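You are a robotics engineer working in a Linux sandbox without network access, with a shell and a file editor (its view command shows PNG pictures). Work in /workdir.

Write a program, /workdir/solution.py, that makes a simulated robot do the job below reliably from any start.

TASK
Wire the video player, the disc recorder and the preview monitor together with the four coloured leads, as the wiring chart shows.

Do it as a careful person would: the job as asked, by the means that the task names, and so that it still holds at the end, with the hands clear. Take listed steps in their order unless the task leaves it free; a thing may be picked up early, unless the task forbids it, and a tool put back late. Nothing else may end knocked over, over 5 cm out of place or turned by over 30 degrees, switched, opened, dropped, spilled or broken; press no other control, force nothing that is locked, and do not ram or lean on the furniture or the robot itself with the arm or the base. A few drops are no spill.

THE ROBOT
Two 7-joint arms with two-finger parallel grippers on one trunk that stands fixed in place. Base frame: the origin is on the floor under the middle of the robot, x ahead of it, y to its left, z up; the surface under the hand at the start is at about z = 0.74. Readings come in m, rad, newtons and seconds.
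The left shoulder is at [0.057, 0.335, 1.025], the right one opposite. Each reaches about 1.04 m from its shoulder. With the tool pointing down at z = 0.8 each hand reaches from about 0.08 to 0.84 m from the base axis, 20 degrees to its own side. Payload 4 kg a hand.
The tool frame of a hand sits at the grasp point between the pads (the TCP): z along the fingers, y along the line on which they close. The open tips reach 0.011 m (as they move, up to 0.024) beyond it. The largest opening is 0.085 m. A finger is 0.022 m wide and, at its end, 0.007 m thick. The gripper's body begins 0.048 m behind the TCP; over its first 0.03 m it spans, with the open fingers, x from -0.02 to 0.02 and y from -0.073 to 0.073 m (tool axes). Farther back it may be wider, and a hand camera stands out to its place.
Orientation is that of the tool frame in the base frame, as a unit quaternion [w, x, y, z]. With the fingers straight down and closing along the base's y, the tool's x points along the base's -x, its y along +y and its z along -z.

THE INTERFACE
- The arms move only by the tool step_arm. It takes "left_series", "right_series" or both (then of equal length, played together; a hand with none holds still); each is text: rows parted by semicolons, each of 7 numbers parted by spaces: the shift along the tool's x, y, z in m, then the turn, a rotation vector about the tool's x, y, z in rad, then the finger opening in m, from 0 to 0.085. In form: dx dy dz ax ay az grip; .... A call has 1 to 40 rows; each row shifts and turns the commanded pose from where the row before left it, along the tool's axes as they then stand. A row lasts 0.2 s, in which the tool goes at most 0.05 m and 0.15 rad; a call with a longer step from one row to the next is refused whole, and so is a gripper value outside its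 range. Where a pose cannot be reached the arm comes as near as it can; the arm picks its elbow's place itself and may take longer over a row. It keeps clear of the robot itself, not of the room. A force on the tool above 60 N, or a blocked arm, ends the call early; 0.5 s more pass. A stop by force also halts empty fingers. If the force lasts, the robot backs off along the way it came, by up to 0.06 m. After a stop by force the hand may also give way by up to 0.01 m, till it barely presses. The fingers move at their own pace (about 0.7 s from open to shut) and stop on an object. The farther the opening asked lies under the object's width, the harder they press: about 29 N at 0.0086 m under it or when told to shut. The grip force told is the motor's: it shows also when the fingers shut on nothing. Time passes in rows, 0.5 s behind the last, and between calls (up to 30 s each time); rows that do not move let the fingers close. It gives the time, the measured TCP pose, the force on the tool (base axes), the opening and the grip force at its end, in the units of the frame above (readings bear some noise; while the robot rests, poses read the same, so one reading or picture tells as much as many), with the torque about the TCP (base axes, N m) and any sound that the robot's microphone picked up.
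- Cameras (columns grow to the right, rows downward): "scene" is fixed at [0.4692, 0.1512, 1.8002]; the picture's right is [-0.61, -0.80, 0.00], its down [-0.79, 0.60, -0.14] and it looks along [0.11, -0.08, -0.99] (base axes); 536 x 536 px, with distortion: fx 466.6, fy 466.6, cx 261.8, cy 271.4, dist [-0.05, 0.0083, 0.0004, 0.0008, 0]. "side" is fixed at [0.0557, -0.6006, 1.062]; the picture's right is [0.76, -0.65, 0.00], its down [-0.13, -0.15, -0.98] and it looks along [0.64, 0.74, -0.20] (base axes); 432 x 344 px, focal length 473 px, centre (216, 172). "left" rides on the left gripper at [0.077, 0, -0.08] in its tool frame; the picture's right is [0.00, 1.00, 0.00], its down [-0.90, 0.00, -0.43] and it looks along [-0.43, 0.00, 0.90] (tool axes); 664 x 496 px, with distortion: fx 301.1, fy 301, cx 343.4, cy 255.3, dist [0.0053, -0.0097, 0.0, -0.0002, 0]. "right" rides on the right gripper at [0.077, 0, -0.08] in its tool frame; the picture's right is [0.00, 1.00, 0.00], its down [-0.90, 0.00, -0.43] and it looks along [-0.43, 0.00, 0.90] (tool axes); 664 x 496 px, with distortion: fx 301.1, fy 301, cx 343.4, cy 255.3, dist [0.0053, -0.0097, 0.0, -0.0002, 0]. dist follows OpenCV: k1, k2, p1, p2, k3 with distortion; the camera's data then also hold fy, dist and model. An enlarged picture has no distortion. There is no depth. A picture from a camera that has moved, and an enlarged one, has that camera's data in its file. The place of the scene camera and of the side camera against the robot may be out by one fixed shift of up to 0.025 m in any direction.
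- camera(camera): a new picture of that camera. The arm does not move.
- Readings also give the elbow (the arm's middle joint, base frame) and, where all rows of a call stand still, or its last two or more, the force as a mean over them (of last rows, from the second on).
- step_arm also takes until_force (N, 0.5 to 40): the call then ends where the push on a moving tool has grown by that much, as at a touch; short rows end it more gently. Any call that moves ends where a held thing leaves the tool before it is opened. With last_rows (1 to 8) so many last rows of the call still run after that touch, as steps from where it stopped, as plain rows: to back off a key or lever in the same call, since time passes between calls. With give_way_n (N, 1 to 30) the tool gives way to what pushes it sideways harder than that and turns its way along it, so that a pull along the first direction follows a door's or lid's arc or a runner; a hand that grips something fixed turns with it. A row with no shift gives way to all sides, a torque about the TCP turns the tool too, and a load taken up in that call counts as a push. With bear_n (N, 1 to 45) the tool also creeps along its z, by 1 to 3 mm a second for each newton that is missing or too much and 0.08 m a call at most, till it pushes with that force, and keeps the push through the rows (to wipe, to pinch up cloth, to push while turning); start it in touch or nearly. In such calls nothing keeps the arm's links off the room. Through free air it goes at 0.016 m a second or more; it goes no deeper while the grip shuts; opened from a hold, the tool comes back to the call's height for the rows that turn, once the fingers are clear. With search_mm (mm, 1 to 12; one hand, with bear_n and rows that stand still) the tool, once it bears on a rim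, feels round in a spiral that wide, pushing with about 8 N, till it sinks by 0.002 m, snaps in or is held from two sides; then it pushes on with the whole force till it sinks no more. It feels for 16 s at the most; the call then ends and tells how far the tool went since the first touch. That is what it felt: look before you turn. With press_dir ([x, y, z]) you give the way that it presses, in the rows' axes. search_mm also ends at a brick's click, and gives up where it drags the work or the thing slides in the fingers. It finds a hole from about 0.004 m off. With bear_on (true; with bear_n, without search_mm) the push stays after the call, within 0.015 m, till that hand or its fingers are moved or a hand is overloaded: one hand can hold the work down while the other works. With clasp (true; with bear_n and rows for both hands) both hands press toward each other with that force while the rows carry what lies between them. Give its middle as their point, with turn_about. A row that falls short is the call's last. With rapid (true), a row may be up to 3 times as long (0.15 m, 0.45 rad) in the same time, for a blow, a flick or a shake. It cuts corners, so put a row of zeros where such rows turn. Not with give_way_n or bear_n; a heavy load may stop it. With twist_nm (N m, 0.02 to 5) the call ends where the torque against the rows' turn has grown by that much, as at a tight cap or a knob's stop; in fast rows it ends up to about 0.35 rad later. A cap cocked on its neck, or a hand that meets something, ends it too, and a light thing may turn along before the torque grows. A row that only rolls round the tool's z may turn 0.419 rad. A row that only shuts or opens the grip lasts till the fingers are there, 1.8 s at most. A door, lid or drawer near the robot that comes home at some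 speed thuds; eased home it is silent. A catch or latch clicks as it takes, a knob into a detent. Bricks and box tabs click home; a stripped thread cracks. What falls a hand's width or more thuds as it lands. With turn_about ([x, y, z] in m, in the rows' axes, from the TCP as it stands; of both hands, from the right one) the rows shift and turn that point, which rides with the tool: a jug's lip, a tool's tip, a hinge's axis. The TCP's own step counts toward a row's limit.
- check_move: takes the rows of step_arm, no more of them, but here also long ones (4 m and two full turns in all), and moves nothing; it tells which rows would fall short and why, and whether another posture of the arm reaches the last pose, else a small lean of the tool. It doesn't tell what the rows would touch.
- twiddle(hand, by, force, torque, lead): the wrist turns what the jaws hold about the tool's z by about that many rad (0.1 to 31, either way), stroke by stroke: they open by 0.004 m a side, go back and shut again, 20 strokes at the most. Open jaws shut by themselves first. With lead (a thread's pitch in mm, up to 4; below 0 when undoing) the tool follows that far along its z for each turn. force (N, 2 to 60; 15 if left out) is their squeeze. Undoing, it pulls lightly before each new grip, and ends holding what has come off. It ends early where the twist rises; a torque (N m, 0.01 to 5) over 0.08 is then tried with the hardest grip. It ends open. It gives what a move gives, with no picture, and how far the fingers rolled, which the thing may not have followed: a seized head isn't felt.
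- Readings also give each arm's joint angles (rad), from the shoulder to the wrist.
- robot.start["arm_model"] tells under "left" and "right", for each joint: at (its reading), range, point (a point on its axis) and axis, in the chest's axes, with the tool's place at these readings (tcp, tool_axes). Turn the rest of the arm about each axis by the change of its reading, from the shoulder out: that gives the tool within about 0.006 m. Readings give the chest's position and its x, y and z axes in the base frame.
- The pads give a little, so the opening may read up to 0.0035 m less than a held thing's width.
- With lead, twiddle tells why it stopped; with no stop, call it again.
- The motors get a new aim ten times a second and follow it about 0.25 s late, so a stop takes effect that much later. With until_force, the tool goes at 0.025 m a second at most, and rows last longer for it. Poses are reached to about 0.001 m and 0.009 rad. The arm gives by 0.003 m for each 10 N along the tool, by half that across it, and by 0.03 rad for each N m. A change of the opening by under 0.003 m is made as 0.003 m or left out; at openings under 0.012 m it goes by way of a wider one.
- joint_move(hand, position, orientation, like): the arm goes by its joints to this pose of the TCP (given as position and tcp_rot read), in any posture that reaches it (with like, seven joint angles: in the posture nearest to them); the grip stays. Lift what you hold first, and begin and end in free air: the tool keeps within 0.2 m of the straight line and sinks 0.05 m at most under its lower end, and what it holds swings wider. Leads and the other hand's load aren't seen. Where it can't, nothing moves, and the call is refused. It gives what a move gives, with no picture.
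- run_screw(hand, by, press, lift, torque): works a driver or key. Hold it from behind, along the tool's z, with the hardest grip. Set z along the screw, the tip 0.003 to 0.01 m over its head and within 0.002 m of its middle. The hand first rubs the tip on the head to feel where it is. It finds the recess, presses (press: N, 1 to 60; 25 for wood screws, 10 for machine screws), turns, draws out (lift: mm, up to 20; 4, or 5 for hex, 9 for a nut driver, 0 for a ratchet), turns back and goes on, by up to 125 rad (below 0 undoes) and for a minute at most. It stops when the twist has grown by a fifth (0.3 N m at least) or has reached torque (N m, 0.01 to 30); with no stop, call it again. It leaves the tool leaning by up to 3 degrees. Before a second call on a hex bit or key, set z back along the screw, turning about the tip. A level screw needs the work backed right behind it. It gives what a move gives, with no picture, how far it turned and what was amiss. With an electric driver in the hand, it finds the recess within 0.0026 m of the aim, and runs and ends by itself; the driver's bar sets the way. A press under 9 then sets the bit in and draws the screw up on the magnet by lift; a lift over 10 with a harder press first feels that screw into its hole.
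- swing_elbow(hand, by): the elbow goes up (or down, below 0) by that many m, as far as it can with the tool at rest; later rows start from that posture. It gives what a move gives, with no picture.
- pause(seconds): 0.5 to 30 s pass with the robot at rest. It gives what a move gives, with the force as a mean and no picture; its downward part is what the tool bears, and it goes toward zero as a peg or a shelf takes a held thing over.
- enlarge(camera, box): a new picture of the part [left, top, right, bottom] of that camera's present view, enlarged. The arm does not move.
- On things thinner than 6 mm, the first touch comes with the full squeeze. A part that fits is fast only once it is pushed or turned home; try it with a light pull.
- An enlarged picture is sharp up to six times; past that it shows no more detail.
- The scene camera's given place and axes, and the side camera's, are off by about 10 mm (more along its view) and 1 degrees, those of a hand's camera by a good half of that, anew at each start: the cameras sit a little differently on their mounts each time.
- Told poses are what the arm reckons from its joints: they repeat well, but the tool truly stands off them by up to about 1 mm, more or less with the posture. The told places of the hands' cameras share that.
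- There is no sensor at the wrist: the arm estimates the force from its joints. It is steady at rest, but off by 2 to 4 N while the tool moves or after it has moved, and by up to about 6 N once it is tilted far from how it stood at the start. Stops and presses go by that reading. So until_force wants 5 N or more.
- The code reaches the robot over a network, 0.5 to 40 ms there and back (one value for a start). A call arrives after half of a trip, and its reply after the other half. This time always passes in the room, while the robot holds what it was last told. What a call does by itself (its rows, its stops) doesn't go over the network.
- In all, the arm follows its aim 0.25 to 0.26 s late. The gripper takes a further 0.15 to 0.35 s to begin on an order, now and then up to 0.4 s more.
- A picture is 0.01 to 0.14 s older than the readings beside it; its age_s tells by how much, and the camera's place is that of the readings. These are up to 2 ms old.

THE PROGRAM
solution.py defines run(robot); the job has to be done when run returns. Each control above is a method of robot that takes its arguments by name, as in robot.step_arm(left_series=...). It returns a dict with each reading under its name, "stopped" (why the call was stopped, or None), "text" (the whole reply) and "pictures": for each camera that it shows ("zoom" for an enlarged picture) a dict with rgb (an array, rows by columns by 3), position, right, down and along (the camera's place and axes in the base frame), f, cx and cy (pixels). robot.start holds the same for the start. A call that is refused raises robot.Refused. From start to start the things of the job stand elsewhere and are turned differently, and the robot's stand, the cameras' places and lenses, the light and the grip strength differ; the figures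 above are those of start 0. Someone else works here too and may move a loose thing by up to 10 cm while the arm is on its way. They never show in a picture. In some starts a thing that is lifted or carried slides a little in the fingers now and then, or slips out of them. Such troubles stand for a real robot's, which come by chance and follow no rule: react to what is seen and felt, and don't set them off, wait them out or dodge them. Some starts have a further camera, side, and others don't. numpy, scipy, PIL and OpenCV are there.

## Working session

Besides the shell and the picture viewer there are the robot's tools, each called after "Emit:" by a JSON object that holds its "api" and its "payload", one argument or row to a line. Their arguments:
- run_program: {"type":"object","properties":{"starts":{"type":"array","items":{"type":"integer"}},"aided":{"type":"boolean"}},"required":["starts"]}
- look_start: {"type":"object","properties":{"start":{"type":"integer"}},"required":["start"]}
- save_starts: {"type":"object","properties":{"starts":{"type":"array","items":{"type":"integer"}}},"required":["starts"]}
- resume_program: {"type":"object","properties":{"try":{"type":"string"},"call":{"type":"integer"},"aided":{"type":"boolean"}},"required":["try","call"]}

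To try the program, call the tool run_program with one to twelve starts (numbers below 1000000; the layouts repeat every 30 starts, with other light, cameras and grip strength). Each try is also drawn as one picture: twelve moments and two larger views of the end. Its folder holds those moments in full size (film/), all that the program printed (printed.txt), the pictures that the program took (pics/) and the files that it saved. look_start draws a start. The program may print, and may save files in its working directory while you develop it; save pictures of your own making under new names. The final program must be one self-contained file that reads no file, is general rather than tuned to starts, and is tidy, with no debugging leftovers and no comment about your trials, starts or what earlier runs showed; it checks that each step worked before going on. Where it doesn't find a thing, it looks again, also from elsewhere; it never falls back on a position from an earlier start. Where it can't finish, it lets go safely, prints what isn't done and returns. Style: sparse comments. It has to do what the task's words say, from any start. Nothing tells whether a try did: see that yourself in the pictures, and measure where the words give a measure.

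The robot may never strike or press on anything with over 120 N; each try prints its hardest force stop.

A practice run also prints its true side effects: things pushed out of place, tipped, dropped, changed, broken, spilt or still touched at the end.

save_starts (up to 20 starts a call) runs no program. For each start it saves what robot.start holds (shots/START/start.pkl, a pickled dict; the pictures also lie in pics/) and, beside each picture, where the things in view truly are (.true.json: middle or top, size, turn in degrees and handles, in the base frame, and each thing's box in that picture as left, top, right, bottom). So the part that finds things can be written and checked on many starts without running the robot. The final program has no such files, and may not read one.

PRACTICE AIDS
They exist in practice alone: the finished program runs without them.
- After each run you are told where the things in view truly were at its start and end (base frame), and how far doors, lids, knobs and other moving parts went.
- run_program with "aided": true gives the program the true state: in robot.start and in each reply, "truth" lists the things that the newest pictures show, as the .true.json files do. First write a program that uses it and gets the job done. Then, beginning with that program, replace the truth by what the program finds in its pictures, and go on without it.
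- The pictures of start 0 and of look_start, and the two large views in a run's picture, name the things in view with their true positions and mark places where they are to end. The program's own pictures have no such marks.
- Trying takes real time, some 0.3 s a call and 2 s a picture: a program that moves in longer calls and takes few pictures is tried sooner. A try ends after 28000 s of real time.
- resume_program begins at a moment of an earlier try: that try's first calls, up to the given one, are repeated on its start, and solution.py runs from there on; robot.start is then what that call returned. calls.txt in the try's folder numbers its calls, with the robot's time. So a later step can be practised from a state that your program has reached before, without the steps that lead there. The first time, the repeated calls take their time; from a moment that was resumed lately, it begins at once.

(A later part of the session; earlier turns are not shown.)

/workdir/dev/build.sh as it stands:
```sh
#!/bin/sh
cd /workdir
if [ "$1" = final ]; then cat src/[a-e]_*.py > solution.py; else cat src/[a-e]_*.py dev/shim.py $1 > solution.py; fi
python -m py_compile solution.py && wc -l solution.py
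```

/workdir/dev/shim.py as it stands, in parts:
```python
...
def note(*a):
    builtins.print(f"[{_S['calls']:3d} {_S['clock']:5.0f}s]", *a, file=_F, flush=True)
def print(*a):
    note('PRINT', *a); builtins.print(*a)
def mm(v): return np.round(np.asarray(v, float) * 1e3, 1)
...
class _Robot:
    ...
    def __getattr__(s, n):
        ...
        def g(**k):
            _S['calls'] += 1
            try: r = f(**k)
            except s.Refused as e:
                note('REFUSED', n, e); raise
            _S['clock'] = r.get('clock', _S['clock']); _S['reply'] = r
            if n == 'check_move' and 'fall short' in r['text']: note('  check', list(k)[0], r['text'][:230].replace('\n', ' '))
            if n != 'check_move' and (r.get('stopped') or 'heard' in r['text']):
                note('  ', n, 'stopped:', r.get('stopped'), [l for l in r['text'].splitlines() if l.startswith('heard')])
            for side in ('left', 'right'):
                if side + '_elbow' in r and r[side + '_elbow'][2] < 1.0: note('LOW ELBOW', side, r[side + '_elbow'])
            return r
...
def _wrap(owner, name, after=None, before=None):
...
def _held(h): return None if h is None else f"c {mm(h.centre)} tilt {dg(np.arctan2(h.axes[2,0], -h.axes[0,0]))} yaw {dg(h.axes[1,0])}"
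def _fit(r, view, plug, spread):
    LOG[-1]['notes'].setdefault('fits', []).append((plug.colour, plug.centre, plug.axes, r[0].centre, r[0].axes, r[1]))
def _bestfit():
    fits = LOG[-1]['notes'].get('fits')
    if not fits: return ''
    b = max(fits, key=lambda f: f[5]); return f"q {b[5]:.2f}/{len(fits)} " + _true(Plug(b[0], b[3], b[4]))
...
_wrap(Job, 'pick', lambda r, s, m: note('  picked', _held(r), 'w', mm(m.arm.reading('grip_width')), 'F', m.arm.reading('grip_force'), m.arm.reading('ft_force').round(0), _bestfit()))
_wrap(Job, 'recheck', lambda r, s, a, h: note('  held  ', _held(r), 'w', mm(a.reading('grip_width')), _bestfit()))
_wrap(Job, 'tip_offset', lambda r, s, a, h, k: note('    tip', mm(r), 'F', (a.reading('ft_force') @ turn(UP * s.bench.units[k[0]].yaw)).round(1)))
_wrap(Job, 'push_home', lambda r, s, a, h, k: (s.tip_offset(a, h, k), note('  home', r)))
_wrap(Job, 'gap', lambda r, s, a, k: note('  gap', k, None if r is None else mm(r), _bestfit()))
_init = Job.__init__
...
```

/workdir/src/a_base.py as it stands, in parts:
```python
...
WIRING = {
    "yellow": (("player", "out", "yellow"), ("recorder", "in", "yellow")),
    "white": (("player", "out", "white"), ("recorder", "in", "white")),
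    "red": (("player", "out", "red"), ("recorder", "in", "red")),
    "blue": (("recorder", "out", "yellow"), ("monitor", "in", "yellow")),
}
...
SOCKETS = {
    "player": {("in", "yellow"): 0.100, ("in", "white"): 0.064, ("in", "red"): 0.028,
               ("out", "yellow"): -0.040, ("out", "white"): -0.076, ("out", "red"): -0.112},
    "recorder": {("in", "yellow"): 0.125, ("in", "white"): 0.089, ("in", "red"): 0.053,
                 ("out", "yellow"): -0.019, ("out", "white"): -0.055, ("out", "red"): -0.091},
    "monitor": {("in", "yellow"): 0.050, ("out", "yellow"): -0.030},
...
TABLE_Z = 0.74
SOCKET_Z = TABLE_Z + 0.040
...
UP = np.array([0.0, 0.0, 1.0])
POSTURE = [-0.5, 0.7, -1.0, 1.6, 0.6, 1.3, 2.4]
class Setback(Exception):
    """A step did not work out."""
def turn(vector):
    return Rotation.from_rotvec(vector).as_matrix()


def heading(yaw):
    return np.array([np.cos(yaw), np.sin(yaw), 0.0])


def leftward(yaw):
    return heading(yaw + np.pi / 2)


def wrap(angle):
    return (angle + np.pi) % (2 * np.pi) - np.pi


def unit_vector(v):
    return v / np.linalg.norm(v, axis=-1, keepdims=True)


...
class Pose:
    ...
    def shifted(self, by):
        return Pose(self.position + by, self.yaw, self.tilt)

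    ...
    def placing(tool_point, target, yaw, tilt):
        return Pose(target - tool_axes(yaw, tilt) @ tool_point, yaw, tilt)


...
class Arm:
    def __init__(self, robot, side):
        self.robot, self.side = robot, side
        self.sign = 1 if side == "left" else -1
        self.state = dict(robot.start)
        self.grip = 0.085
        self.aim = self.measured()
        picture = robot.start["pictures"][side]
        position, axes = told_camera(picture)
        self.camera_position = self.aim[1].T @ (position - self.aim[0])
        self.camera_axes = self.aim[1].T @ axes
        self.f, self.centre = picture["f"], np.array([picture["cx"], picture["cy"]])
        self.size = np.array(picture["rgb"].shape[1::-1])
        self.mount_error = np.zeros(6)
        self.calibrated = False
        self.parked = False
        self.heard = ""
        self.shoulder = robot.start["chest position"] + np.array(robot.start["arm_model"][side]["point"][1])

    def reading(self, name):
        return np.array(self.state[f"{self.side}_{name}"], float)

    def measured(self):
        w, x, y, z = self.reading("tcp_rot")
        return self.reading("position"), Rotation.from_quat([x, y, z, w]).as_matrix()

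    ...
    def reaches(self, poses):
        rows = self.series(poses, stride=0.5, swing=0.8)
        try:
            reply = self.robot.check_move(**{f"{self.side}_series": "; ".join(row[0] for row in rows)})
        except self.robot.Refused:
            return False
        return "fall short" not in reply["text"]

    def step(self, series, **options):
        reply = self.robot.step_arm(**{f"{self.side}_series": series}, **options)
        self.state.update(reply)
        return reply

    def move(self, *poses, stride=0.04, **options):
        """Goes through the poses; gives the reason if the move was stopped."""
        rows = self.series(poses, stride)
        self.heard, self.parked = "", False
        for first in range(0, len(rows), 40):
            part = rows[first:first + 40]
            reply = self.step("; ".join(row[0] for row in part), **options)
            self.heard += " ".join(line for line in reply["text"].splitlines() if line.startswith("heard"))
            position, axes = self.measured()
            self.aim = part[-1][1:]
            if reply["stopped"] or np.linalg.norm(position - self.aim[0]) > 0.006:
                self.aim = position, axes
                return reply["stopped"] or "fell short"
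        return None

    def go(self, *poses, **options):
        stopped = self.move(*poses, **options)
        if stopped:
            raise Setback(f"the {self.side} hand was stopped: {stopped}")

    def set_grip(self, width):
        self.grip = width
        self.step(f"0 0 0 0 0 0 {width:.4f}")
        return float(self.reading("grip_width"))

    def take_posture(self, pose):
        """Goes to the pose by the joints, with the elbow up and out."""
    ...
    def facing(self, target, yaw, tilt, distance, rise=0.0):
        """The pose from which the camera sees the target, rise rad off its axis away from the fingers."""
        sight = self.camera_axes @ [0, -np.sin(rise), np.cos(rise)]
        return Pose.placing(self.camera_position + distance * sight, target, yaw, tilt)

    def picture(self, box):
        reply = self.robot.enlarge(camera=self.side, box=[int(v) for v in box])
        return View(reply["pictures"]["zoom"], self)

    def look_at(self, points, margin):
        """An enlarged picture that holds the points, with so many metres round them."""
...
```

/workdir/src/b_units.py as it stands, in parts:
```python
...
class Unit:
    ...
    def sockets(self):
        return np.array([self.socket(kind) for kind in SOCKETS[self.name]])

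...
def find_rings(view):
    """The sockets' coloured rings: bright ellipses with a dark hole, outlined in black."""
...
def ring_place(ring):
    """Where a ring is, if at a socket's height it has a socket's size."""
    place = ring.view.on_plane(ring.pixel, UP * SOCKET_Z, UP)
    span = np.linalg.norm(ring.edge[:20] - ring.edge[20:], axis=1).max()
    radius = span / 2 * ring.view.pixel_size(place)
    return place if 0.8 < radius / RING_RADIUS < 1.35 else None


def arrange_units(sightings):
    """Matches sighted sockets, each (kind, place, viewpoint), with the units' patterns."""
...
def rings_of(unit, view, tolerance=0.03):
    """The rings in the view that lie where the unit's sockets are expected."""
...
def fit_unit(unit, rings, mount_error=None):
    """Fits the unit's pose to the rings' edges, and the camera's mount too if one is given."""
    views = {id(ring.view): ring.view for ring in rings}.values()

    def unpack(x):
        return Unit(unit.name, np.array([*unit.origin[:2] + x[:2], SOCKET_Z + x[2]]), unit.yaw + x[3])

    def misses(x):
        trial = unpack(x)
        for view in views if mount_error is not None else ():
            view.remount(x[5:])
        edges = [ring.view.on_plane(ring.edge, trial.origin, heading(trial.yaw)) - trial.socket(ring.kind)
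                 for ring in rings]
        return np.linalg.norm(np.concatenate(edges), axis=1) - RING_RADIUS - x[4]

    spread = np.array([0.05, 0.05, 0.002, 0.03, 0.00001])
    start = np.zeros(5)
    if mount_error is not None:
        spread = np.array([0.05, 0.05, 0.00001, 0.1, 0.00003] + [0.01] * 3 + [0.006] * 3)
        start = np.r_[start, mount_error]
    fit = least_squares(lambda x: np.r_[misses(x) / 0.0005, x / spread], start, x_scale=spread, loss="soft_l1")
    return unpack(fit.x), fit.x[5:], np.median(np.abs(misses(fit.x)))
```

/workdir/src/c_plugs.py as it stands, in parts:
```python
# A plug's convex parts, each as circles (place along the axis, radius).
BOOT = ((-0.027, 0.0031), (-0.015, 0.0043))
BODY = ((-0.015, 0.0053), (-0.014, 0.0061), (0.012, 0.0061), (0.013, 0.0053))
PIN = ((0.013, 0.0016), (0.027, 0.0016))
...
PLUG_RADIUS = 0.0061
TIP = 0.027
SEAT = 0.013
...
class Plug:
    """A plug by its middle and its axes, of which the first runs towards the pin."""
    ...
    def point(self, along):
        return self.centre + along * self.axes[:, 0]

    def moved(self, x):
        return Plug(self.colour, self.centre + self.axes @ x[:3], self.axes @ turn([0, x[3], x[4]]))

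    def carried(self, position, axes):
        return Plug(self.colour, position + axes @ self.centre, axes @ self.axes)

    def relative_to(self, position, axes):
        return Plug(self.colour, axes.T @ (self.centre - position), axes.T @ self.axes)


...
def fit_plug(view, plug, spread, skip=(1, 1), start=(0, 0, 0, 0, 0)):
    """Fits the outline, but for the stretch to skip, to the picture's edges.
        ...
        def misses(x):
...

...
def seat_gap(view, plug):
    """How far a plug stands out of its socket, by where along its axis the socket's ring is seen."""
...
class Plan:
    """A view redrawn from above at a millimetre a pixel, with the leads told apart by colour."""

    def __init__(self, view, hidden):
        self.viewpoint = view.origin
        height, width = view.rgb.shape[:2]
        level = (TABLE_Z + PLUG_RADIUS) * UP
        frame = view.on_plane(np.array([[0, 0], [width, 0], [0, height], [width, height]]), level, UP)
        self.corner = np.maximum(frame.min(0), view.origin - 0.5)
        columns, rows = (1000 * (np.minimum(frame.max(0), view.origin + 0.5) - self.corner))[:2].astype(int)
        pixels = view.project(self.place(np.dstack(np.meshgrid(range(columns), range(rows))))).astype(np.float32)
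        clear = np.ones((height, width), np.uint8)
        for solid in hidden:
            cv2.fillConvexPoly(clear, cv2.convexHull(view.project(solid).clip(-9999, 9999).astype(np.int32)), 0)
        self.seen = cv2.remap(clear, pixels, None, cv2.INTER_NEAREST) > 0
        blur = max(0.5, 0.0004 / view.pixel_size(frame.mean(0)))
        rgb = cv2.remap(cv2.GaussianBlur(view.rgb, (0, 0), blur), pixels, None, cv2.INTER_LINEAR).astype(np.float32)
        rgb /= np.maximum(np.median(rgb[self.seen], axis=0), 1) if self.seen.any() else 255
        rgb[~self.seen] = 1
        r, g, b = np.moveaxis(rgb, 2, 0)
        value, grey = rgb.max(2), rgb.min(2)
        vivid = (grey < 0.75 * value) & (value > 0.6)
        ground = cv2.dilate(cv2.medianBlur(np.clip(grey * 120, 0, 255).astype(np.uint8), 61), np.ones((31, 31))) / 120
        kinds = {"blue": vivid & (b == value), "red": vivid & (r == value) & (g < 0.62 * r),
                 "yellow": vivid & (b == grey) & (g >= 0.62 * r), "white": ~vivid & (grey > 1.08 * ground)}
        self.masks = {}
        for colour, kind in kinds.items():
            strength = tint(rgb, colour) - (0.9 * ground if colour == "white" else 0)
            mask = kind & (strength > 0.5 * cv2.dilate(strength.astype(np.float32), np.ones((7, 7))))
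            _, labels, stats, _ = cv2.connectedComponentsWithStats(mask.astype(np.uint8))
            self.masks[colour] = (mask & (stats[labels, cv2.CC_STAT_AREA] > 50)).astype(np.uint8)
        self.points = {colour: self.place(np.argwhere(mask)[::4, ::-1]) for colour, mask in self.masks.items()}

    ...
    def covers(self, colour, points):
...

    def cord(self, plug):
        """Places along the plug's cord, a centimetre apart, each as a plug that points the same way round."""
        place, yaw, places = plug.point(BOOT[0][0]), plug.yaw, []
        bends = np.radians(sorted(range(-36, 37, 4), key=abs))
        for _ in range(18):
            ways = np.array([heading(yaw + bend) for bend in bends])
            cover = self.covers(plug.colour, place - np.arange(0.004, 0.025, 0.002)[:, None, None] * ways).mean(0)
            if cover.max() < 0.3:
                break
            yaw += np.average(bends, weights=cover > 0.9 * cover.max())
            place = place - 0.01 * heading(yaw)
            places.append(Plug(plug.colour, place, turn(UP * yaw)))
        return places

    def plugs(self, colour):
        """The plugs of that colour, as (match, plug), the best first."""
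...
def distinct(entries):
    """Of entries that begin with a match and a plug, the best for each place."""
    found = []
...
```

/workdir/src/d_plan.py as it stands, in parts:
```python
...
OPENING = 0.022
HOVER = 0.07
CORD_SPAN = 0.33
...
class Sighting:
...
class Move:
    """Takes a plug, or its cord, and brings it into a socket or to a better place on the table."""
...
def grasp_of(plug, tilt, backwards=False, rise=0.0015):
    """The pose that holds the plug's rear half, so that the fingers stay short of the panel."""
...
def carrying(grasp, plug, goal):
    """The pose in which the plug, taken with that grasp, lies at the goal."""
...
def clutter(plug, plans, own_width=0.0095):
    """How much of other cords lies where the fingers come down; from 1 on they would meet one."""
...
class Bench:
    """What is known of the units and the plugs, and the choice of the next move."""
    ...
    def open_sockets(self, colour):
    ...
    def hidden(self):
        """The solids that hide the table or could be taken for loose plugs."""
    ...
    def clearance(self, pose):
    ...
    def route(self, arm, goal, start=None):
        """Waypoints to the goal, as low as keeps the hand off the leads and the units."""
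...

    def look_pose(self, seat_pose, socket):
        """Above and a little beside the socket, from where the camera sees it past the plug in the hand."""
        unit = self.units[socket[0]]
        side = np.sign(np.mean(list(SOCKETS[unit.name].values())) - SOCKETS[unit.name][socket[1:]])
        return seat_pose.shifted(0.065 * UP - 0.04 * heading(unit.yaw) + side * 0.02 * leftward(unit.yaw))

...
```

```bash
cd /workdir && python - <<'E'
s=open('src/c_plugs.py').read()
s=s.replace("BOOT = ((-0.027, 0.0031), (-0.015, 0.0043))","BOOT = ((-0.027, 0.00292), (-0.0147, 0.0044))")
s=s.replace("BODY = ((-0.015, 0.0053), (-0.014, 0.0061), (0.012, 0.0061), (0.013, 0.0053))","BODY = ((-0.0147, 0.00584), (-0.014, 0.00618), (0.011, 0.00618), (0.013, 0.00516))")
s=s.replace("def __init__(self, view, hidden):","def __init__(self, view, hidden):")
open('src/c_plugs.py','w').write(s)

s=open('src/b_units.py').read()
s=s.replace('''    fit = least_squares(lambda x: np.r_[misses(x) / 0.0005, x / spread], start, x_scale=spread, loss="soft_l1")''','''    fit = least_squares(lambda x: np.r_[np.arcsinh(misses(x) / 0.0005), x / spread], start, x_scale=spread)''')
s=s.replace("[0.05, 0.05, 0.002, 0.03, 0.00001]","[0.05, 0.05, 0.002, 0.012, 0.00001]").replace("[0.05, 0.05, 0.00001, 0.1, 0.00003]","[0.05, 0.05, 0.0001, 0.1, 0.00003]")
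open('src/b_units.py','w').write(s)

s=open('src/a_base.py').read()
s=s.replace('''        self.calibrated = False
''','')
s=s.replace('''    def move(self, *poses, stride=0.04, **options):
        """Goes through the poses; gives the reason if the move was stopped."""''','''    def move(self, *poses, stride=0.04, slack=0.006, **options):
        """Goes through the poses; gives the reason if the move was stopped or ended more than slack short."""''')
s=s.replace("self.aim[0]) > 0.006:","self.aim[0]) > slack:")
s=s.replace('''        self.state.update(reply)
        return reply
''','''        self.state.update(reply)
        self.heard += "".join(line for line in reply["text"].splitlines() if line.startswith("heard"))
        return reply
''')
s=s.replace('''            self.heard += " ".join(line for line in reply["text"].splitlines() if line.startswith("heard"))
''','').replace('''        self.heard, self.parked = "", False
''','''        self.parked = False
''')
open('src/a_base.py','w').write(s)

s=open('src/d_plan.py').read()
a=s.index('    def look_pose(')
s=s[:a]+'''    def look_pose(self, seat_pose, socket, side=1):
        """Above and a little beside the socket, from where the camera sees it past the plug in the hand."""
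        unit = self.units[socket[0]]
        side *= np.sign(np.mean(list(SOCKETS[unit.name].values())) - SOCKETS[unit.name][socket[1:]])
        return seat_pose.shifted(0.065 * UP - 0.04 * heading(unit.yaw) + side * 0.022 * leftward(unit.yaw))

    def effort(self, arm, *poses):
        """What it costs the arm to take these poses; infinite if the hand would touch something."""
        strain = max(arm.strain(pose) for pose in poses)
        if strain > 1.6:
            return np.inf
        gap = min(self.clearance(pose) for pose in poses)
        return np.inf if gap < 0.003 else 0.5 * strain + (strain > 1) + 100 * max(0, 0.006 - gap)

    def insertions(self, plug, socket):
        seat = self.seat(socket, plug.colour)
        for tilt in np.radians([22, 28]):
            grasp = grasp_of(plug, tilt)
            release = carrying(grasp, plug, seat)
            for arm in self.arms:
                cost = self.effort(arm, grasp, grasp.shifted(HOVER * UP), release) + 0.1 * tilt
                if cost < np.inf:
                    yield Move(cost + np.linalg.norm(seat.centre - plug.centre), arm, plug, grasp, release, socket)

    def anchor_distance(self, colour, point):
        """How far the point is from the lead's seated end, if it has one."""
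        return max((np.linalg.norm(self.seat(socket, colour).point(-TIP) - point)
                    for socket in WIRING[colour] if socket in self.seated), default=0.0)

    def prospect(self, plug, socket, plans):
        """How bad a place on the table is for a plug that is to go into the socket."""
        room = min(unit.distance(plug.centre) for unit in self.units.values())
        if not 0.07 < room < 0.21 or self.anchor_distance(plug.colour, plug.point(-TIP)) > CORD_SPAN:
            return np.inf
        others = [points for plan in plans for colour, points in plan.points.items() if colour != plug.colour]
        space = np.linalg.norm(np.concatenate(others) - plug.centre, axis=1).min(initial=0.045)
        distance = np.linalg.norm(self.seat(socket, plug.colour).centre - plug.centre)
        return 60 * (0.045 - space) + min((move.cost for move in self.insertions(plug, socket)), default=2 + 5 * distance)

    def relays(self, plug, socket, plans):
        """Ways to lay the plug down where it can be taken better."""
        seat, goals = self.seat(socket, plug.colour), []
        for back, aside, bend in product((0.10, 0.14, 0.18), np.arange(-0.28, 0.29, 0.04), (0, 0.8, -0.8, 1.6, -1.6)):
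            goal = seat.moved(np.array([-back, aside, TABLE_Z + PLUG_RADIUS - SOCKET_Z, 0, bend]))
            goals.append((self.prospect(goal, socket, plans) + 0.2 * abs(bend), goal))
        for arm, backwards, tilt in product(self.arms, (False, True), np.radians([5, 22])):
            grasp = grasp_of(plug, tilt, backwards)
            effort = self.effort(arm, grasp, grasp.shifted(HOVER * UP)) + 0.2 * backwards
            moves = []
            for cost, goal in goals:
                if cost + effort < np.inf:
                    release = carrying(grasp, plug, goal).shifted(0.003 * UP)
                    moves.append(Move(cost + effort + self.effort(arm, release), arm, plug, grasp, release))
            yield from sorted(moves, key=lambda move: move.cost)[:2]

    def drags(self, sighting, socket, plans):
        """Ways to draw the plug into the open by its cord."""
        plug, moves = sighting.plug, []
        for place in sighting.plan.cord(plug)[1::2]:
            trail = np.linalg.norm(place.centre - plug.centre)
            cost = 2 * clutter(place, [sighting.plan], 0.006) + 5 * trail
            grasps = [(self.effort(arm, grasp, grasp.shifted(HOVER * UP)), arm, grasp) for arm in self.arms
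                      for grasp in (grasp_of(place, 0.05, backwards, 0.0) for backwards in (False, True))]
            effort, arm, grasp = min(grasps, key=lambda option: option[0])
            for length, bend in product((0.05, 0.09), (0, 0.6, -0.6, 1.2, -1.2)) if effort < np.inf else ():
                end = place.centre - length * heading(place.yaw + bend)
                way = unit_vector(plug.centre - end)
                axes = turn(UP * np.arctan2(way[1], way[0]))
                release = carrying(grasp, place, Plug(plug.colour, end + 0.005 * UP, axes))
                outcome = self.prospect(Plug(plug.colour, end + trail * way, axes), socket, plans)
                if self.anchor_distance(plug.colour, end) < CORD_SPAN - trail:
                    total = cost + effort + outcome + self.effort(arm, release)
                    moves.append(Move(total, arm, place, grasp, release, by_cord=True))
        return sorted(moves, key=lambda move: move.cost)[:6]

    def urgency(self, sighting, sightings):
        """Lower for plugs to take first: of a lead that is begun, or that will not come to lie on other plugs."""
        colour = sighting.plug.colour
        if len(self.open_sockets(colour)) == 1:
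            return 0.0
        ends = [self.seat(socket, colour).point(-0.08) - (SOCKET_Z - TABLE_Z) * UP for socket in WIRING[colour]]
        span, cost = np.linalg.norm(ends[0] - ends[1]), 3.0
        for other in sightings:
            if other.plug.colour != colour:
                cost += 0.4 * (sum(np.linalg.norm(other.plug.centre - end) for end in ends) < span + 0.09)
            elif other is not sighting:
                cost += 0.3 * clutter(other.plug, [other.plan])
        return cost

    def tangle(self, plug, socket, sightings):
        """A price for leading the cord across the lead's other plug, or for a loop that would stay in it."""
        seats = {end: self.seat(end, plug.colour).centre for end in WIRING[plug.colour]}
        outward = unit_vector(2 * seats[socket] - sum(seats.values()))
        for other in (sighting.plug for sighting in sightings):
            if other.colour == plug.colour and other is not plug:
                side = np.sign((plug.centre - other.centre) @ outward)
                lead = side * (seats[socket] - other.centre) @ outward
                return 1.0 * (side < 0) + np.interp(lead, (0.03, 0.09), (2.0, 0.0))
        return 0.0

    def moves(self, sightings, plans, roundabout):
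        """The moves on offer, the best first; roundabout adds those that only better a plug's place."""
        moves = []
        for sighting in sightings:
            plug = sighting.plug
            urgency, crowd = self.urgency(sighting, sightings), clutter(plug, [sighting.plan])
            tangles = {socket: self.tangle(plug, socket, sightings) for socket in self.open_sockets(plug.colour)}
            offers = [(move, tangles[socket]) for socket in tangles for move in self.insertions(plug, socket)]
            if roundabout:
                socket = min(tangles, key=tangles.get)
                offers += [(move, 0.7 + tangles[socket]) for move in self.relays(plug, socket, plans)]
                offers += [(move, 5.0) for move in self.drags(sighting, socket, plans)]
            for move, extra in offers:
                repeats = sum(1 if kind == move.kind else 0.5 for colour, centre, kind in self.tried
                              if colour == plug.colour and np.linalg.norm(centre - move.plug.centre) < 0.02)
                move.cost += urgency + extra + 2 * repeats + (0 if move.by_cord else crowd + 3.5 * (crowd >= 1))
                moves.append(move)
        return sorted((move for move in moves if move.cost < np.inf), key=lambda move: move.cost)
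'''
open('src/d_plan.py','w').write(s)
s=open('src/c_plugs.py').read().replace("for _ in range(18):","for _ in range(10):"); open('src/c_plugs.py','w').write(s)
E
cat > src/e_job.py <<'E'


PARKING = (0.36, 0.45, 1.08)
HOME_GAP = 0.002


class Job:
    def __init__(self, robot):
        self.arms = [Arm(robot, side) for side in ("left", "right")]
        self.bench = Bench(self.arms)
        self.last_place = np.array([0.5, 0.0, TABLE_Z])

    # Getting about

    def travel(self, arm, pose):
        arm.go(*self.bench.route(arm, pose))

    def park(self, arm):
        pose = Pose(np.array(PARKING) * [1, arm.sign, 1], 0, 0.1)
        if not arm.parked:
            stopped = arm.move(*self.bench.route(arm, pose))
            if (stopped or abs(arm.reading("joint angles")[6] - POSTURE[6]) > 1) and arm.pose.position[2] > 0.95:
                arm.take_posture(pose)
            arm.parked = np.linalg.norm(arm.pose.position - pose.position) < 0.05

    def use(self, arm):
        for other in self.arms:
            if other is not arm:
                self.park(other)
                if not other.parked:
                    raise Setback(f"the {other.side} hand cannot make room")

    def bring(self, *poses):
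        """Takes the hand that suits best to one of the poses, each given as a function of the arm."""
        options = [(arm.strain(pose(arm)) + 0.3 * arm.parked + 0.2 * rank, arm, pose(arm))
                   for arm in self.bench.arms for rank, pose in enumerate(poses)]
        for cost, arm, pose in sorted(options, key=lambda option: option[0]):
            if cost < 2.5 and self.bench.clearance(pose) > 0.003:
                self.use(arm)
                if arm.reaches(self.bench.route(arm, pose)):
                    self.travel(arm, pose)
                    return arm
        return None

    # The units

    def find_units(self):
        sightings = []
        for bearing, ahead, aside, height in ((0, 0.40, 0.22, 1.05), (0.7, 0.43, 0.08, 1.10), (-0.7, 0.43, 0.08, 1.10),
                                              (0, 0.46, 0.30, 1.08), (0.35, 0.40, 0.15, 1.08), (-0.35, 0.40, 0.15, 1.08)):
            for arm in self.arms:
                if bearing * arm.sign >= 0:
                    self.use(arm)
                    place = turn(UP * bearing) @ [ahead, arm.sign * aside, height]
                    arm.move(*self.bench.route(arm, Pose(place, bearing, 0.52)))
                    for left in (0, 140, 280, 420):
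                        view = arm.picture([left, 130, left + 244, 312])
                        places = [(ring.kind, ring_place(ring), view.origin) for ring in find_rings(view)]
                        sightings += [place for place in places if place[1] is not None]
            units = arrange_units(sightings)
            if units:
                self.bench.units = units
                return
        raise Setback("the three units were not found")

    def calibrate(self, arm):
        """Finds how the camera sits on the hand, from several views of one panel."""
        decks = [self.bench.units[name] for name in ("recorder", "player")]
        rounds = [(unit, [arm.facing(unit.sockets().mean(0), unit.yaw + yaw, tilt, 0.25)
                          for yaw, tilt in ((0, 0.3), (0.4, 0.45), (0, 0.75), (-0.4, 0.45))]) for unit in decks]
        for unit, poses in sorted(rounds, key=lambda pair: sum(map(arm.strain, pair[1]))):
            poses = [pose for pose in poses if arm.strain(pose) < 1.6]
            sights = []
            for pose in poses if len(poses) >= 3 else ():
                self.use(arm)
                if arm.reaches(self.bench.route(arm, pose)):
                    self.travel(arm, pose)
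                    sights.append(rings_of(unit, arm.look_at(unit.sockets(), 0.025)))
            if sum(len(rings) >= 2 for rings in sights) >= 3:
                unit, error, miss = fit_unit(unit, sum(sights, []), arm.mount_error)
                if miss < 0.0005:
                    self.bench.units[unit.name], arm.mount_error = unit, error
                    return True
        return False

    def locate(self, arm, name, points):
        """Measures a unit anew from where the hand is; gives the sockets that were seen empty."""
        unit = self.bench.units[name]
        rings = rings_of(unit, arm.look_at(points, 0.022))
        if rings:
            unit, _, miss = fit_unit(unit, rings)
            if miss < 0.0004:
                self.bench.units[name] = unit
                return [(name, *ring.kind) for ring in rings]
        return []

    def measure_units(self):
        for name in ("player", "recorder", "monitor"):
            unit = self.bench.units[name]
            arm = self.bring(*(lambda arm, tilt=tilt: arm.facing(unit.sockets().mean(0), unit.yaw, tilt, 0.27, 0.1)
                               for tilt in (0.5, 0.75)))
            if not arm or not self.locate(arm, name, unit.sockets()):
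                raise Setback(f"the {name}'s sockets were not seen")

    # Choosing

    def survey(self, colours):
        """Looks over the table in front of the units until the loose plugs of these colours are found."""
        bench, plans, sightings = self.bench, [], []
        wanted = {colour: len(bench.open_sockets(colour)) for colour in colours}
        units = sorted(bench.units.values(), key=lambda unit: np.linalg.norm(unit.origin - self.last_place))
        for back, lefts in ((0.15, [137]), (0.24, [0, 274])):
            for unit in units:
                spot = unit.origin - back * heading(unit.yaw) + (TABLE_Z - SOCKET_Z) * UP
                arm = self.bring(*(lambda arm, tilt=tilt: arm.facing(spot, unit.yaw, tilt, 0.42, 0.3) for tilt in (0, 0.3)))
                for left in lefts if arm else ():
                    plans.append(Plan(arm.picture([left, 14, left + 390, 305]), bench.hidden()))
                sightings = []
                for colour, count in wanted.items():
                    found = [(match - 0.2 * np.linalg.norm((plug.centre - plan.viewpoint)[:2]), plug, plan)
                             for plan in plans for match, plug in plan.plugs(colour)]
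                    sightings += [Sighting(plug, plan) for _, plug, plan in distinct(found)[:count]]
                if len(sightings) == sum(wanted.values()):
                    return sightings, plans
        return sightings, plans

    def choose(self, sightings, plans, roundabout, limit=np.inf):
        bench = self.bench
        for move in bench.moves(sightings, plans, roundabout)[:16]:
            if move.cost > limit:
                break
            self.use(move.arm)
            hover = move.grasp.shifted(HOVER * UP)
            above = bench.look_pose(move.release, move.socket) if move.socket else move.release.shifted(0.04 * UP)
            if move.arm.reaches([*bench.route(move.arm, hover), move.grasp, hover, above, move.release]):
                return move
        return None

    def next_move(self):
        bench = self.bench
        begun = [colour for colour in WIRING if len(bench.open_sockets(colour)) == 1]
        if begun:
            seen = self.survey(begun)
            move = self.choose(*seen, False, 1.2) or self.choose(*seen, True, 4.0)
            if move:
                return move
        seen = self.survey([colour for colour in WIRING if bench.open_sockets(colour)])
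        return self.choose(*seen, False, 4.2) or self.choose(*seen, True)

    # Handling a plug

    def sight_plug(self, arm, plug):
        """Measures a plug on the table from close by."""
        view = arm.look_at(plug.centre, 0.05)
        guesses = [found for _, found in Plan(view, self.bench.hidden()).plugs(plug.colour)
                   if np.linalg.norm(found.centre - plug.centre) < 0.015]
        fits = [fit_plug(view, guess, [0.004, 0.004, 0.0007, 0.008, 0.15]) for guess in [*guesses, plug]]
        found, quality = max(fits, key=lambda fit: fit[1])
        if quality < 0.5 or abs(wrap(found.yaw - plug.yaw)) > 0.3:
            raise Setback(f"the {plug.colour} plug is not where it was")
        found.centre[2] = TABLE_Z + PLUG_RADIUS + max(0, found.centre[2] - TABLE_Z - PLUG_RADIUS - 0.002)
        return found

    def sight_cord(self, arm, place):
        offsets = np.arange(-0.008, 0.0081, 0.0005)
        plan = Plan(arm.look_at(place.centre, 0.05), self.bench.hidden())
        cover = plan.covers(place.colour, place.centre + offsets[:, None] * place.axes[:, 1])
        if cover.sum() < 4:
            raise Setback(f"the {place.colour} cord is not where it was")
        return place.moved(np.array([0, np.average(offsets, weights=cover), 0, 0, 0]))

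    def take(self, arm, plug, grasp, widths=(0.0085, 0.0135)):
        """Comes down on the plug and grips it; gives it in the tool's frame."""
        arm.go(grasp.shifted(0.02 * UP), stride=0.025)
        if arm.move(grasp, stride=0.004, until_force=7):
            if arm.pose.position[2] > grasp.position[2] + 0.0035:
                raise Setback(f"something lies under the fingers at the {plug.colour} lead")
            arm.go(arm.pose.shifted(0.0005 * UP))
        width = arm.set_grip(0.0)
        if not widths[0] < width < widths[1]:
            arm.set_grip(OPENING)
            raise Setback(f"the fingers shut on {1000 * width:.1f} mm instead of the {plug.colour} lead")
        held = plug.relative_to(*arm.measured())
        held = held.moved(np.array([0, 0, 0, 0, -np.arcsin(held.axes[1, 0]) * np.sign(held.axes[1, 1])]))
        held.centre[1] = 0
        return held

    def pick(self, move):
        arm = move.arm
        arm.grip = OPENING
        self.travel(arm, move.grasp.shifted(HOVER * UP))
        if move.by_cord:
            place = self.sight_cord(arm, move.plug)
            return self.take(arm, place, carrying(move.grasp, move.plug, place), (0.0012, 0.005))
        plug = self.sight_plug(arm, move.plug)
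        return self.take(arm, plug, carrying(move.grasp, move.plug, plug))

    def recheck(self, arm, held):
        """Measures how the plug sits in the fingers now; gives it with the quality of the fit."""
        view = arm.look_at(held.carried(*arm.measured()).point(np.array([[-0.03], [0.03]])), 0.012)
        expected = held.carried(view.tool_position, view.tool_axes)
        between_pads = (-0.0125, 0.0105)
        fits = [fit_plug(view, expected, [0.0015, 0.002, 0.001, 0.008, 0.01], between_pads)]
        if fits[0][1] < 0.75:
            for along, pitch in product((-0.004, 0, 0.004), (-0.15, 0, 0.15)):
                found, quality = fit_plug(view, expected, [0.003, 0.002, 0.002, 0.1, 0.01], between_pads,
                                          (along, 0, 0, pitch, 0))
                fits.append((found, quality - 0.1))
        found, quality = max(fits, key=lambda fit: fit[1])
        return found.relative_to(view.tool_position, view.tool_axes), quality

    def lined_up(self, held, socket, depth):
        """The pose that has the held plug in line with the socket and its tip so far in."""
        unit, axis = self.bench.units[socket[0]], held.axes[:, 0]
        target = unit.socket(socket[1:]) + depth * heading(unit.yaw)
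        return Pose.placing(held.point(TIP), target, unit.yaw - np.arcsin(axis[1]), np.arctan2(axis[2], -axis[0]))

    def tip_offset(self, arm, held, socket):
        """Where the held plug's tip is from the socket: inwards, to the left and up."""
        unit = self.bench.units[socket[0]]
        return (held.carried(*arm.measured()).point(TIP) - unit.socket(socket[1:])) @ turn(UP * unit.yaw)

    def aim_at(self, arm, held, socket):
        """Brings the plug above its socket and measures both; gives the plug as it is held."""
        bench = self.bench
        unit, seat_pose = bench.units[socket[0]], self.lined_up(held, socket, TIP - SEAT)
        self.travel(arm, bench.look_pose(seat_pose, socket).shifted(-0.08 * heading(unit.yaw)))
        found, quality = self.recheck(arm, held)
        if quality < 0.45 or np.linalg.norm(found.point(TIP) - held.point(TIP)) > 0.007:
            raise Setback(f"the {held.colour} plug has slid in the fingers")
        near = unit.sockets()[np.linalg.norm(unit.sockets() - unit.socket(socket[1:]), axis=1) < 0.085]
        for side in (1, -1):
            arm.go(bench.look_pose(seat_pose, socket, side))
            if socket in self.locate(arm, unit.name, near):
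                later, quality = self.recheck(arm, found)
                return later if quality > 0.75 else found
        raise Setback(f"the {unit.name}'s socket is not where it was")

    def enter(self, arm, held, socket):
        """Feels the pin into the hole."""
        frame, trim = turn(UP * self.bench.units[socket[0]].yaw), np.zeros(3)
        arm.go(self.lined_up(held, socket, -0.026).shifted(0.05 * UP), stride=0.02)
        for depth, stride, gain in ((-0.024, 0.02, 0.8), (-0.015, 0.005, 0.8), (-0.007, 0.005, 0.5)):
            arm.go(self.lined_up(held, socket, depth).shifted(trim), stride=stride)
            trim -= gain * frame[:, 1:] @ self.tip_offset(arm, held, socket)[1:]
        for left, up in ((0, 0), (0, 0.002), (0, -0.002), (0.002, 0), (-0.002, 0)):
            shift = trim + frame @ [0, left, up]
            if left or up:
                arm.go(arm.pose.shifted(-0.005 * frame[:, 0]), self.lined_up(held, socket, -0.006).shifted(shift), stride=0.005)
            rest = arm.reading("ft_force")
            arm.move(self.lined_up(held, socket, 0.009).shifted(shift), stride=0.002, slack=0.02, until_force=10)
            if self.tip_offset(arm, held, socket)[0] > 0.0035:
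                return rest
        raise Setback(f"the {held.colour} plug does not find its socket")

    def push_home(self, arm, held, socket, rest):
        """Pushes in small steps that give way sideways, rocking the plug if it binds, until it snaps."""
        frame = turn(UP * self.bench.units[socket[0]].yaw)
        arm.heard = ""
        for _ in range(14):
            force = (arm.reading("ft_force") - rest) @ frame
            if "snap" in arm.heard and force[0] < -8 or force[0] < -21:
                break
            if self.tip_offset(arm, held, socket)[0] > TIP - SEAT + 0.005:
                break
            pose = arm.pose.shifted(frame @ [0.002, *0.0004 * force[1:].clip(-4, 4)])
            pin = held.point(TIP - 0.007)
            rocking = [Pose.placing(pin, pose.position + pose.axes @ pin, pose.yaw + yaw, pose.tilt + tilt)
                       for yaw, tilt in ((0, 0.04), (0.025, 0), (0, -0.04), (-0.025, 0), (0, 0)) if force[0] < -14]
            if arm.move(pose, *rocking, slack=0.03):
                break
        arm.move(Pose(arm.measured()[0], arm.pose.yaw, arm.pose.tilt), stride=0.005, slack=0.03)
        arm.set_grip(OPENING)
        arm.go(arm.pose.shifted(frame @ [-0.006, 0, 0.02]), arm.pose.shifted(frame @ [-0.02, 0, HOVER]), stride=0.02)

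    def sight_seat(self, arm, socket, colour):
        """The plug in the socket and how far it is from home, or None if no plug is seen there."""
        seat = self.bench.seat(socket, colour)
        view = arm.look_at(seat.centre, 0.035)
        fits = []
        for aside, out in product((0, 0.003, -0.003), (0, 0.005, 0.009)):
            guess = seat.moved(np.array([-out, aside, 0, 0, 0]))
            fits.append(fit_plug(view, guess, [0.003, 0.003, 0.001, 0.008, 0.03], (0.008, 1)))
            if fits[-1][1] > 0.85:
                break
        plug, quality = max(fits, key=lambda fit: fit[1])
        return (plug, seat_gap(view, plug)) if quality > 0.5 else None

    def secure(self, arm, socket, colour):
        """Looks at the socket and pushes its plug home if it stands out; notes whether there is one."""
        bench = self.bench
        for attempt in range(4):
            bench.seated.pop(socket, None)
            seen = self.sight_seat(arm, socket, colour)
            if not seen:
                return False
            plug, gap = seen
            bench.seated[socket] = colour
            if gap < HOME_GAP or attempt == 3:
                return gap < HOME_GAP
            grasp = grasp_of(plug, arm.pose.tilt)
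            arm.grip = OPENING
            arm.go(grasp.shifted(0.04 * UP))
            held = self.take(arm, plug, grasp)
            self.push_home(arm, held, socket, arm.reading("ft_force"))

    def perform(self, move):
        arm = move.arm
        self.last_place = move.plug.centre
        self.bench.tried.append((move.plug.colour, move.plug.centre, move.kind))
        held = self.pick(move)
        if move.socket:
            held = self.aim_at(arm, held, move.socket)
            self.push_home(arm, held, move.socket, self.enter(arm, held, move.socket))
            self.secure(arm, move.socket, held.colour)
            return
        if move.by_cord:
            arm.move(arm.pose.shifted(0.01 * UP), move.release, stride=0.005, until_force=6)
        else:
            self.travel(arm, move.release.shifted(0.02 * UP))
            arm.move(move.release, stride=0.005, until_force=7)
        arm.set_grip(OPENING)
        arm.go(arm.pose.shifted(HOVER * UP))

    def let_go(self):
        """Lays down whatever a hand still holds, clear of the panels, and lifts the hand."""
        for arm in self.arms:
            if arm.grip == 0:
                if arm.reading("grip_width") > 0.002 and arm.pose.position[2] > TABLE_Z + 0.04:
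                    unit = min(self.bench.units.values(), key=lambda unit: unit.distance(arm.pose.position))
                    back = arm.pose.shifted(-max(0, 0.13 - unit.distance(arm.pose.position)) * heading(unit.yaw))
                    arm.move(back, stride=0.02)
                    arm.move(arm.pose.shifted((TABLE_Z + 0.032 - arm.pose.position[2]) * UP), stride=0.005, until_force=7)
                arm.set_grip(OPENING)
            if arm.pose.position[2] < TABLE_Z + 0.09:
                arm.move(arm.pose.shifted(HOVER * UP), stride=0.02)

    # The whole job

    def inspect(self):
        """Goes over all seated plugs; gives the sockets that are not rightly filled."""
        bench, good = self.bench, []
        for socket, colour in sorted(bench.seated.items(), key=lambda item: -bench.seat(*item).centre[1]):
            unit = bench.units[socket[0]]
            hover = grasp_of(bench.seat(socket, colour), 0.45).shifted(HOVER * UP - 0.02 * heading(unit.yaw))
            arm = self.bring(lambda arm: hover)
            if arm and self.secure(arm, socket, colour):
                good.append(socket)
        return [socket for sockets in WIRING.values() for socket in sockets if socket not in good]

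    def work(self):
        for arm in sorted(self.arms, key=lambda arm: -arm.sign * arm.pose.position[1]):
            self.park(arm)
        self.find_units()
        self.bench.arms = [arm for arm in self.arms[::-1] if self.calibrate(arm)]
        self.measure_units()
        for _ in range(20):
            try:
                move = self.next_move() if len(self.bench.seated) < 2 * len(WIRING) else None
                if move:
                    self.perform(move)
                elif not self.inspect():
                    break
            except Setback as setback:
                print("Trying again:", setback)
                self.let_go()
        for arm in self.arms:
            self.park(arm)


def run(robot):
    Job(robot).work()
E
python - <<'E'
s=open('/workdir/dev/shim.py').read()
s=s.replace("def _fit(r, view, plug, spread):","def _fit(r, view, plug, spread, *a):")
s=s.replace("_held(r), 'w', mm(a.reading('grip_width')), _bestfit()","_held(r[0]), 'w', mm(a.reading('grip_width')), _bestfit()")
s=s.replace("_wrap(Job, 'tip_offset', lambda r, s, a, h, k: note('    tip', mm(r), 'F', (a.reading('ft_force') @ turn(UP * s.bench.units[k[0]].yaw)).round(1)))",
"_TIPS = []\n_wrap(Job, 'tip_offset', lambda r, s, a, h, k: _TIPS.append((r, a.reading('ft_force') @ turn(UP * s.bench.units[k[0]].yaw), 'snap' in a.heard)))\n"
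"def _entered(r, s, a, h, k):\n    note('  enter', *[mm(t[0]) for t in _TIPS[2:]], 'F', (_TIPS[-1][1] - _TIPS[2][1]).round(1)); _TIPS.clear()\n_wrap(Job, 'enter', _entered, lambda *a: _TIPS.clear())\n"
"def _pushed(r, s, a, h, k, rest):\n    f0 = rest @ turn(UP * s.bench.units[k[0]].yaw)\n    note('  push', ' '.join(f\"{t[0][0]*1e3:.1f}/{f0[0]-t[1][0]:.0f}{'*'*t[2]}\" for t in _TIPS), 'side', (_TIPS[-1][1] - f0)[1:].round(1) if _TIPS else '', 'SNAP' if 'snap' in a.heard else 'NO SNAP'); _TIPS.clear()")
s=s.replace("_wrap(Job, 'push_home', lambda r, s, a, h, k: (s.tip_offset(a, h, k), note('  home', r)))","_wrap(Job, 'push_home', _pushed)")
s=s.replace("_wrap(Job, 'gap', lambda r, s, a, k: note('  gap', k, None if r is None else mm(r), _bestfit()))","_wrap(Job, 'sight_seat', lambda r, s, a, k, c: note('  gap', *k, None if r is None else mm(r[1]), _bestfit()))")
s=s.replace("note('  ', n, 'stopped:', r.get('stopped'), [l for l in r['text'].splitlines() if l.startswith('heard')])","(r.get('stopped') or 'heard: snap' not in r['text']) and note('  ', n, 'stopped:', str(r.get('stopped'))[:90], [l for l in r['text'].splitlines() if l.startswith('heard')])")
open('/workdir/dev/shim.py','w').write(s)
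E
dev/build.sh
```

```text
1289 solution.py
```

Emit:
{"api": "run_program", "payload": {
  "starts": [15,13],
  "aided": true
}}

```text
start 15: the program ran to its end; ended at 554 s after 499 calls; force stops 0; side effects: none; picture: runs/014_start15/film.png
truly, at the start (base frame, m): white phono lead middle [0.426, 0.426, 0.743]; white phono plug middle [0.554, 0.417, 0.746], turned -115.0 degrees; white phono plug middle [0.516, 0.335, 0.746], turned -115.0 degrees; yellow phono lead middle [0.346, 0.107, 0.742]; yellow phono plug middle [0.473, 0.127, 0.746], turned -101.0 degrees; yellow phono plug middle [0.455, 0.04, 0.746], turned -101.0 degrees; red phono lead middle [0.438, -0.054, 0.743]; red phono plug middle [0.53, 0.036, 0.746], turned -66.0 degrees; red phono plug middle [0.567, -0.047, 0.746], turned -66.0 degrees; blue phono lead middle [0.45, -0.198, 0.743]; blue phono plug middle [0.547, -0.114, 0.746], turned -70.0 degrees; blue phono plug middle [0.578, -0.198, 0.746], turned -70.0 degrees; video player middle [0.763, 0.389, 0.786], turned -83.0 degrees; disc recorder middle [0.731, 0.014, 0.779], turned -93.0 degrees; preview monitor middle [0.798, -0.275, 0.83], turned -98.0 degrees
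truly, at the end (base frame, m): white phono lead middle [0.518, 0.214, 0.76]; white phono plug middle [0.645, 0.298, 0.78], turned -83.0 degrees; white phono plug middle [0.613, 0.11, 0.78], turned -93.0 degrees; yellow phono lead middle [0.517, 0.249, 0.761]; yellow phono plug middle [0.641, 0.333, 0.78], turned -83.0 degrees; yellow phono plug middle [0.615, 0.145, 0.78], turned -93.0 degrees; red phono lead middle [0.52, 0.181, 0.759]; red phono plug middle [0.65, 0.262, 0.78], turned -83.0 degrees; red phono plug middle [0.611, 0.074, 0.78], turned -94.0 degrees; blue phono lead middle [0.534, -0.114, 0.759]; blue phono plug middle [0.608, 0.001, 0.78], turned -93.0 degrees; blue phono plug middle [0.673, -0.208, 0.78], turned -98.0 degrees
Trying again: the white plug has slid in the fingers
Trying again: the white plug has slid in the fingers
Trying again: the white plug has slid in the fingers
Trying again: the white plug has slid in the fingers
Trying again: the white plug has slid in the fingers
Trying again: something lies under the fingers at the yellow lead

start 13: the program ran to its end; ended at 326 s after 323 calls; force stops 0; side effects: none; picture: runs/014_start13/film.png
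truly, at the start (base frame, m): white phono lead middle [0.331, 0.138, 0.74]; white phono plug middle [0.448, 0.187, 0.746], turned -88.0 degrees; white phono plug middle [0.453, 0.098, 0.747], turned -88.0 degrees; yellow phono lead middle [0.43, 0.077, 0.743]; yellow phono plug middle [0.556, 0.102, 0.746], turned -99.0 degrees; yellow phono plug middle [0.542, 0.013, 0.746], turned -99.0 degrees; red phono lead middle [0.456, -0.06, 0.743]; red phono plug middle [0.581, -0.037, 0.746], turned -102.0 degrees; red phono plug middle [0.566, -0.127, 0.746], turned -95.0 degrees; blue phono lead middle [0.412, -0.136, 0.744]; blue phono plug middle [0.531, -0.089, 0.746], turned -90.0 degrees; blue phono plug middle [0.534, -0.18, 0.746], turned -87.0 degrees; video player middle [0.743, 0.291, 0.786], turned -85.0 degrees; preview monitor middle [0.777, -0.349, 0.83], turned -90.0 degrees; disc recorder middle [0.77, -0.075, 0.779], turned -90.0 degrees
truly, at the end (base frame, m): white phono lead middle [0.523, 0.103, 0.759]; white phono plug middle [0.621, 0.205, 0.78], turned -85.0 degrees; white phono plug middle [0.647, 0.014, 0.78], turned -90.0 degrees; yellow phono lead middle [0.521, 0.14, 0.761]; yellow phono plug middle [0.618, 0.241, 0.78], turned -85.0 degrees; yellow phono plug middle [0.647, 0.05, 0.78], turned -90.0 degrees; red phono lead middle [0.523, 0.067, 0.76]; red phono plug middle [0.624, 0.17, 0.78], turned -85.0 degrees; red phono plug middle [0.647, -0.022, 0.78], turned -90.0 degrees; blue phono lead middle [0.535, -0.195, 0.759]; blue phono plug middle [0.647, -0.095, 0.78], turned -90.0 degrees; blue phono plug middle [0.644, -0.299, 0.78], turned -90.0 degrees
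```

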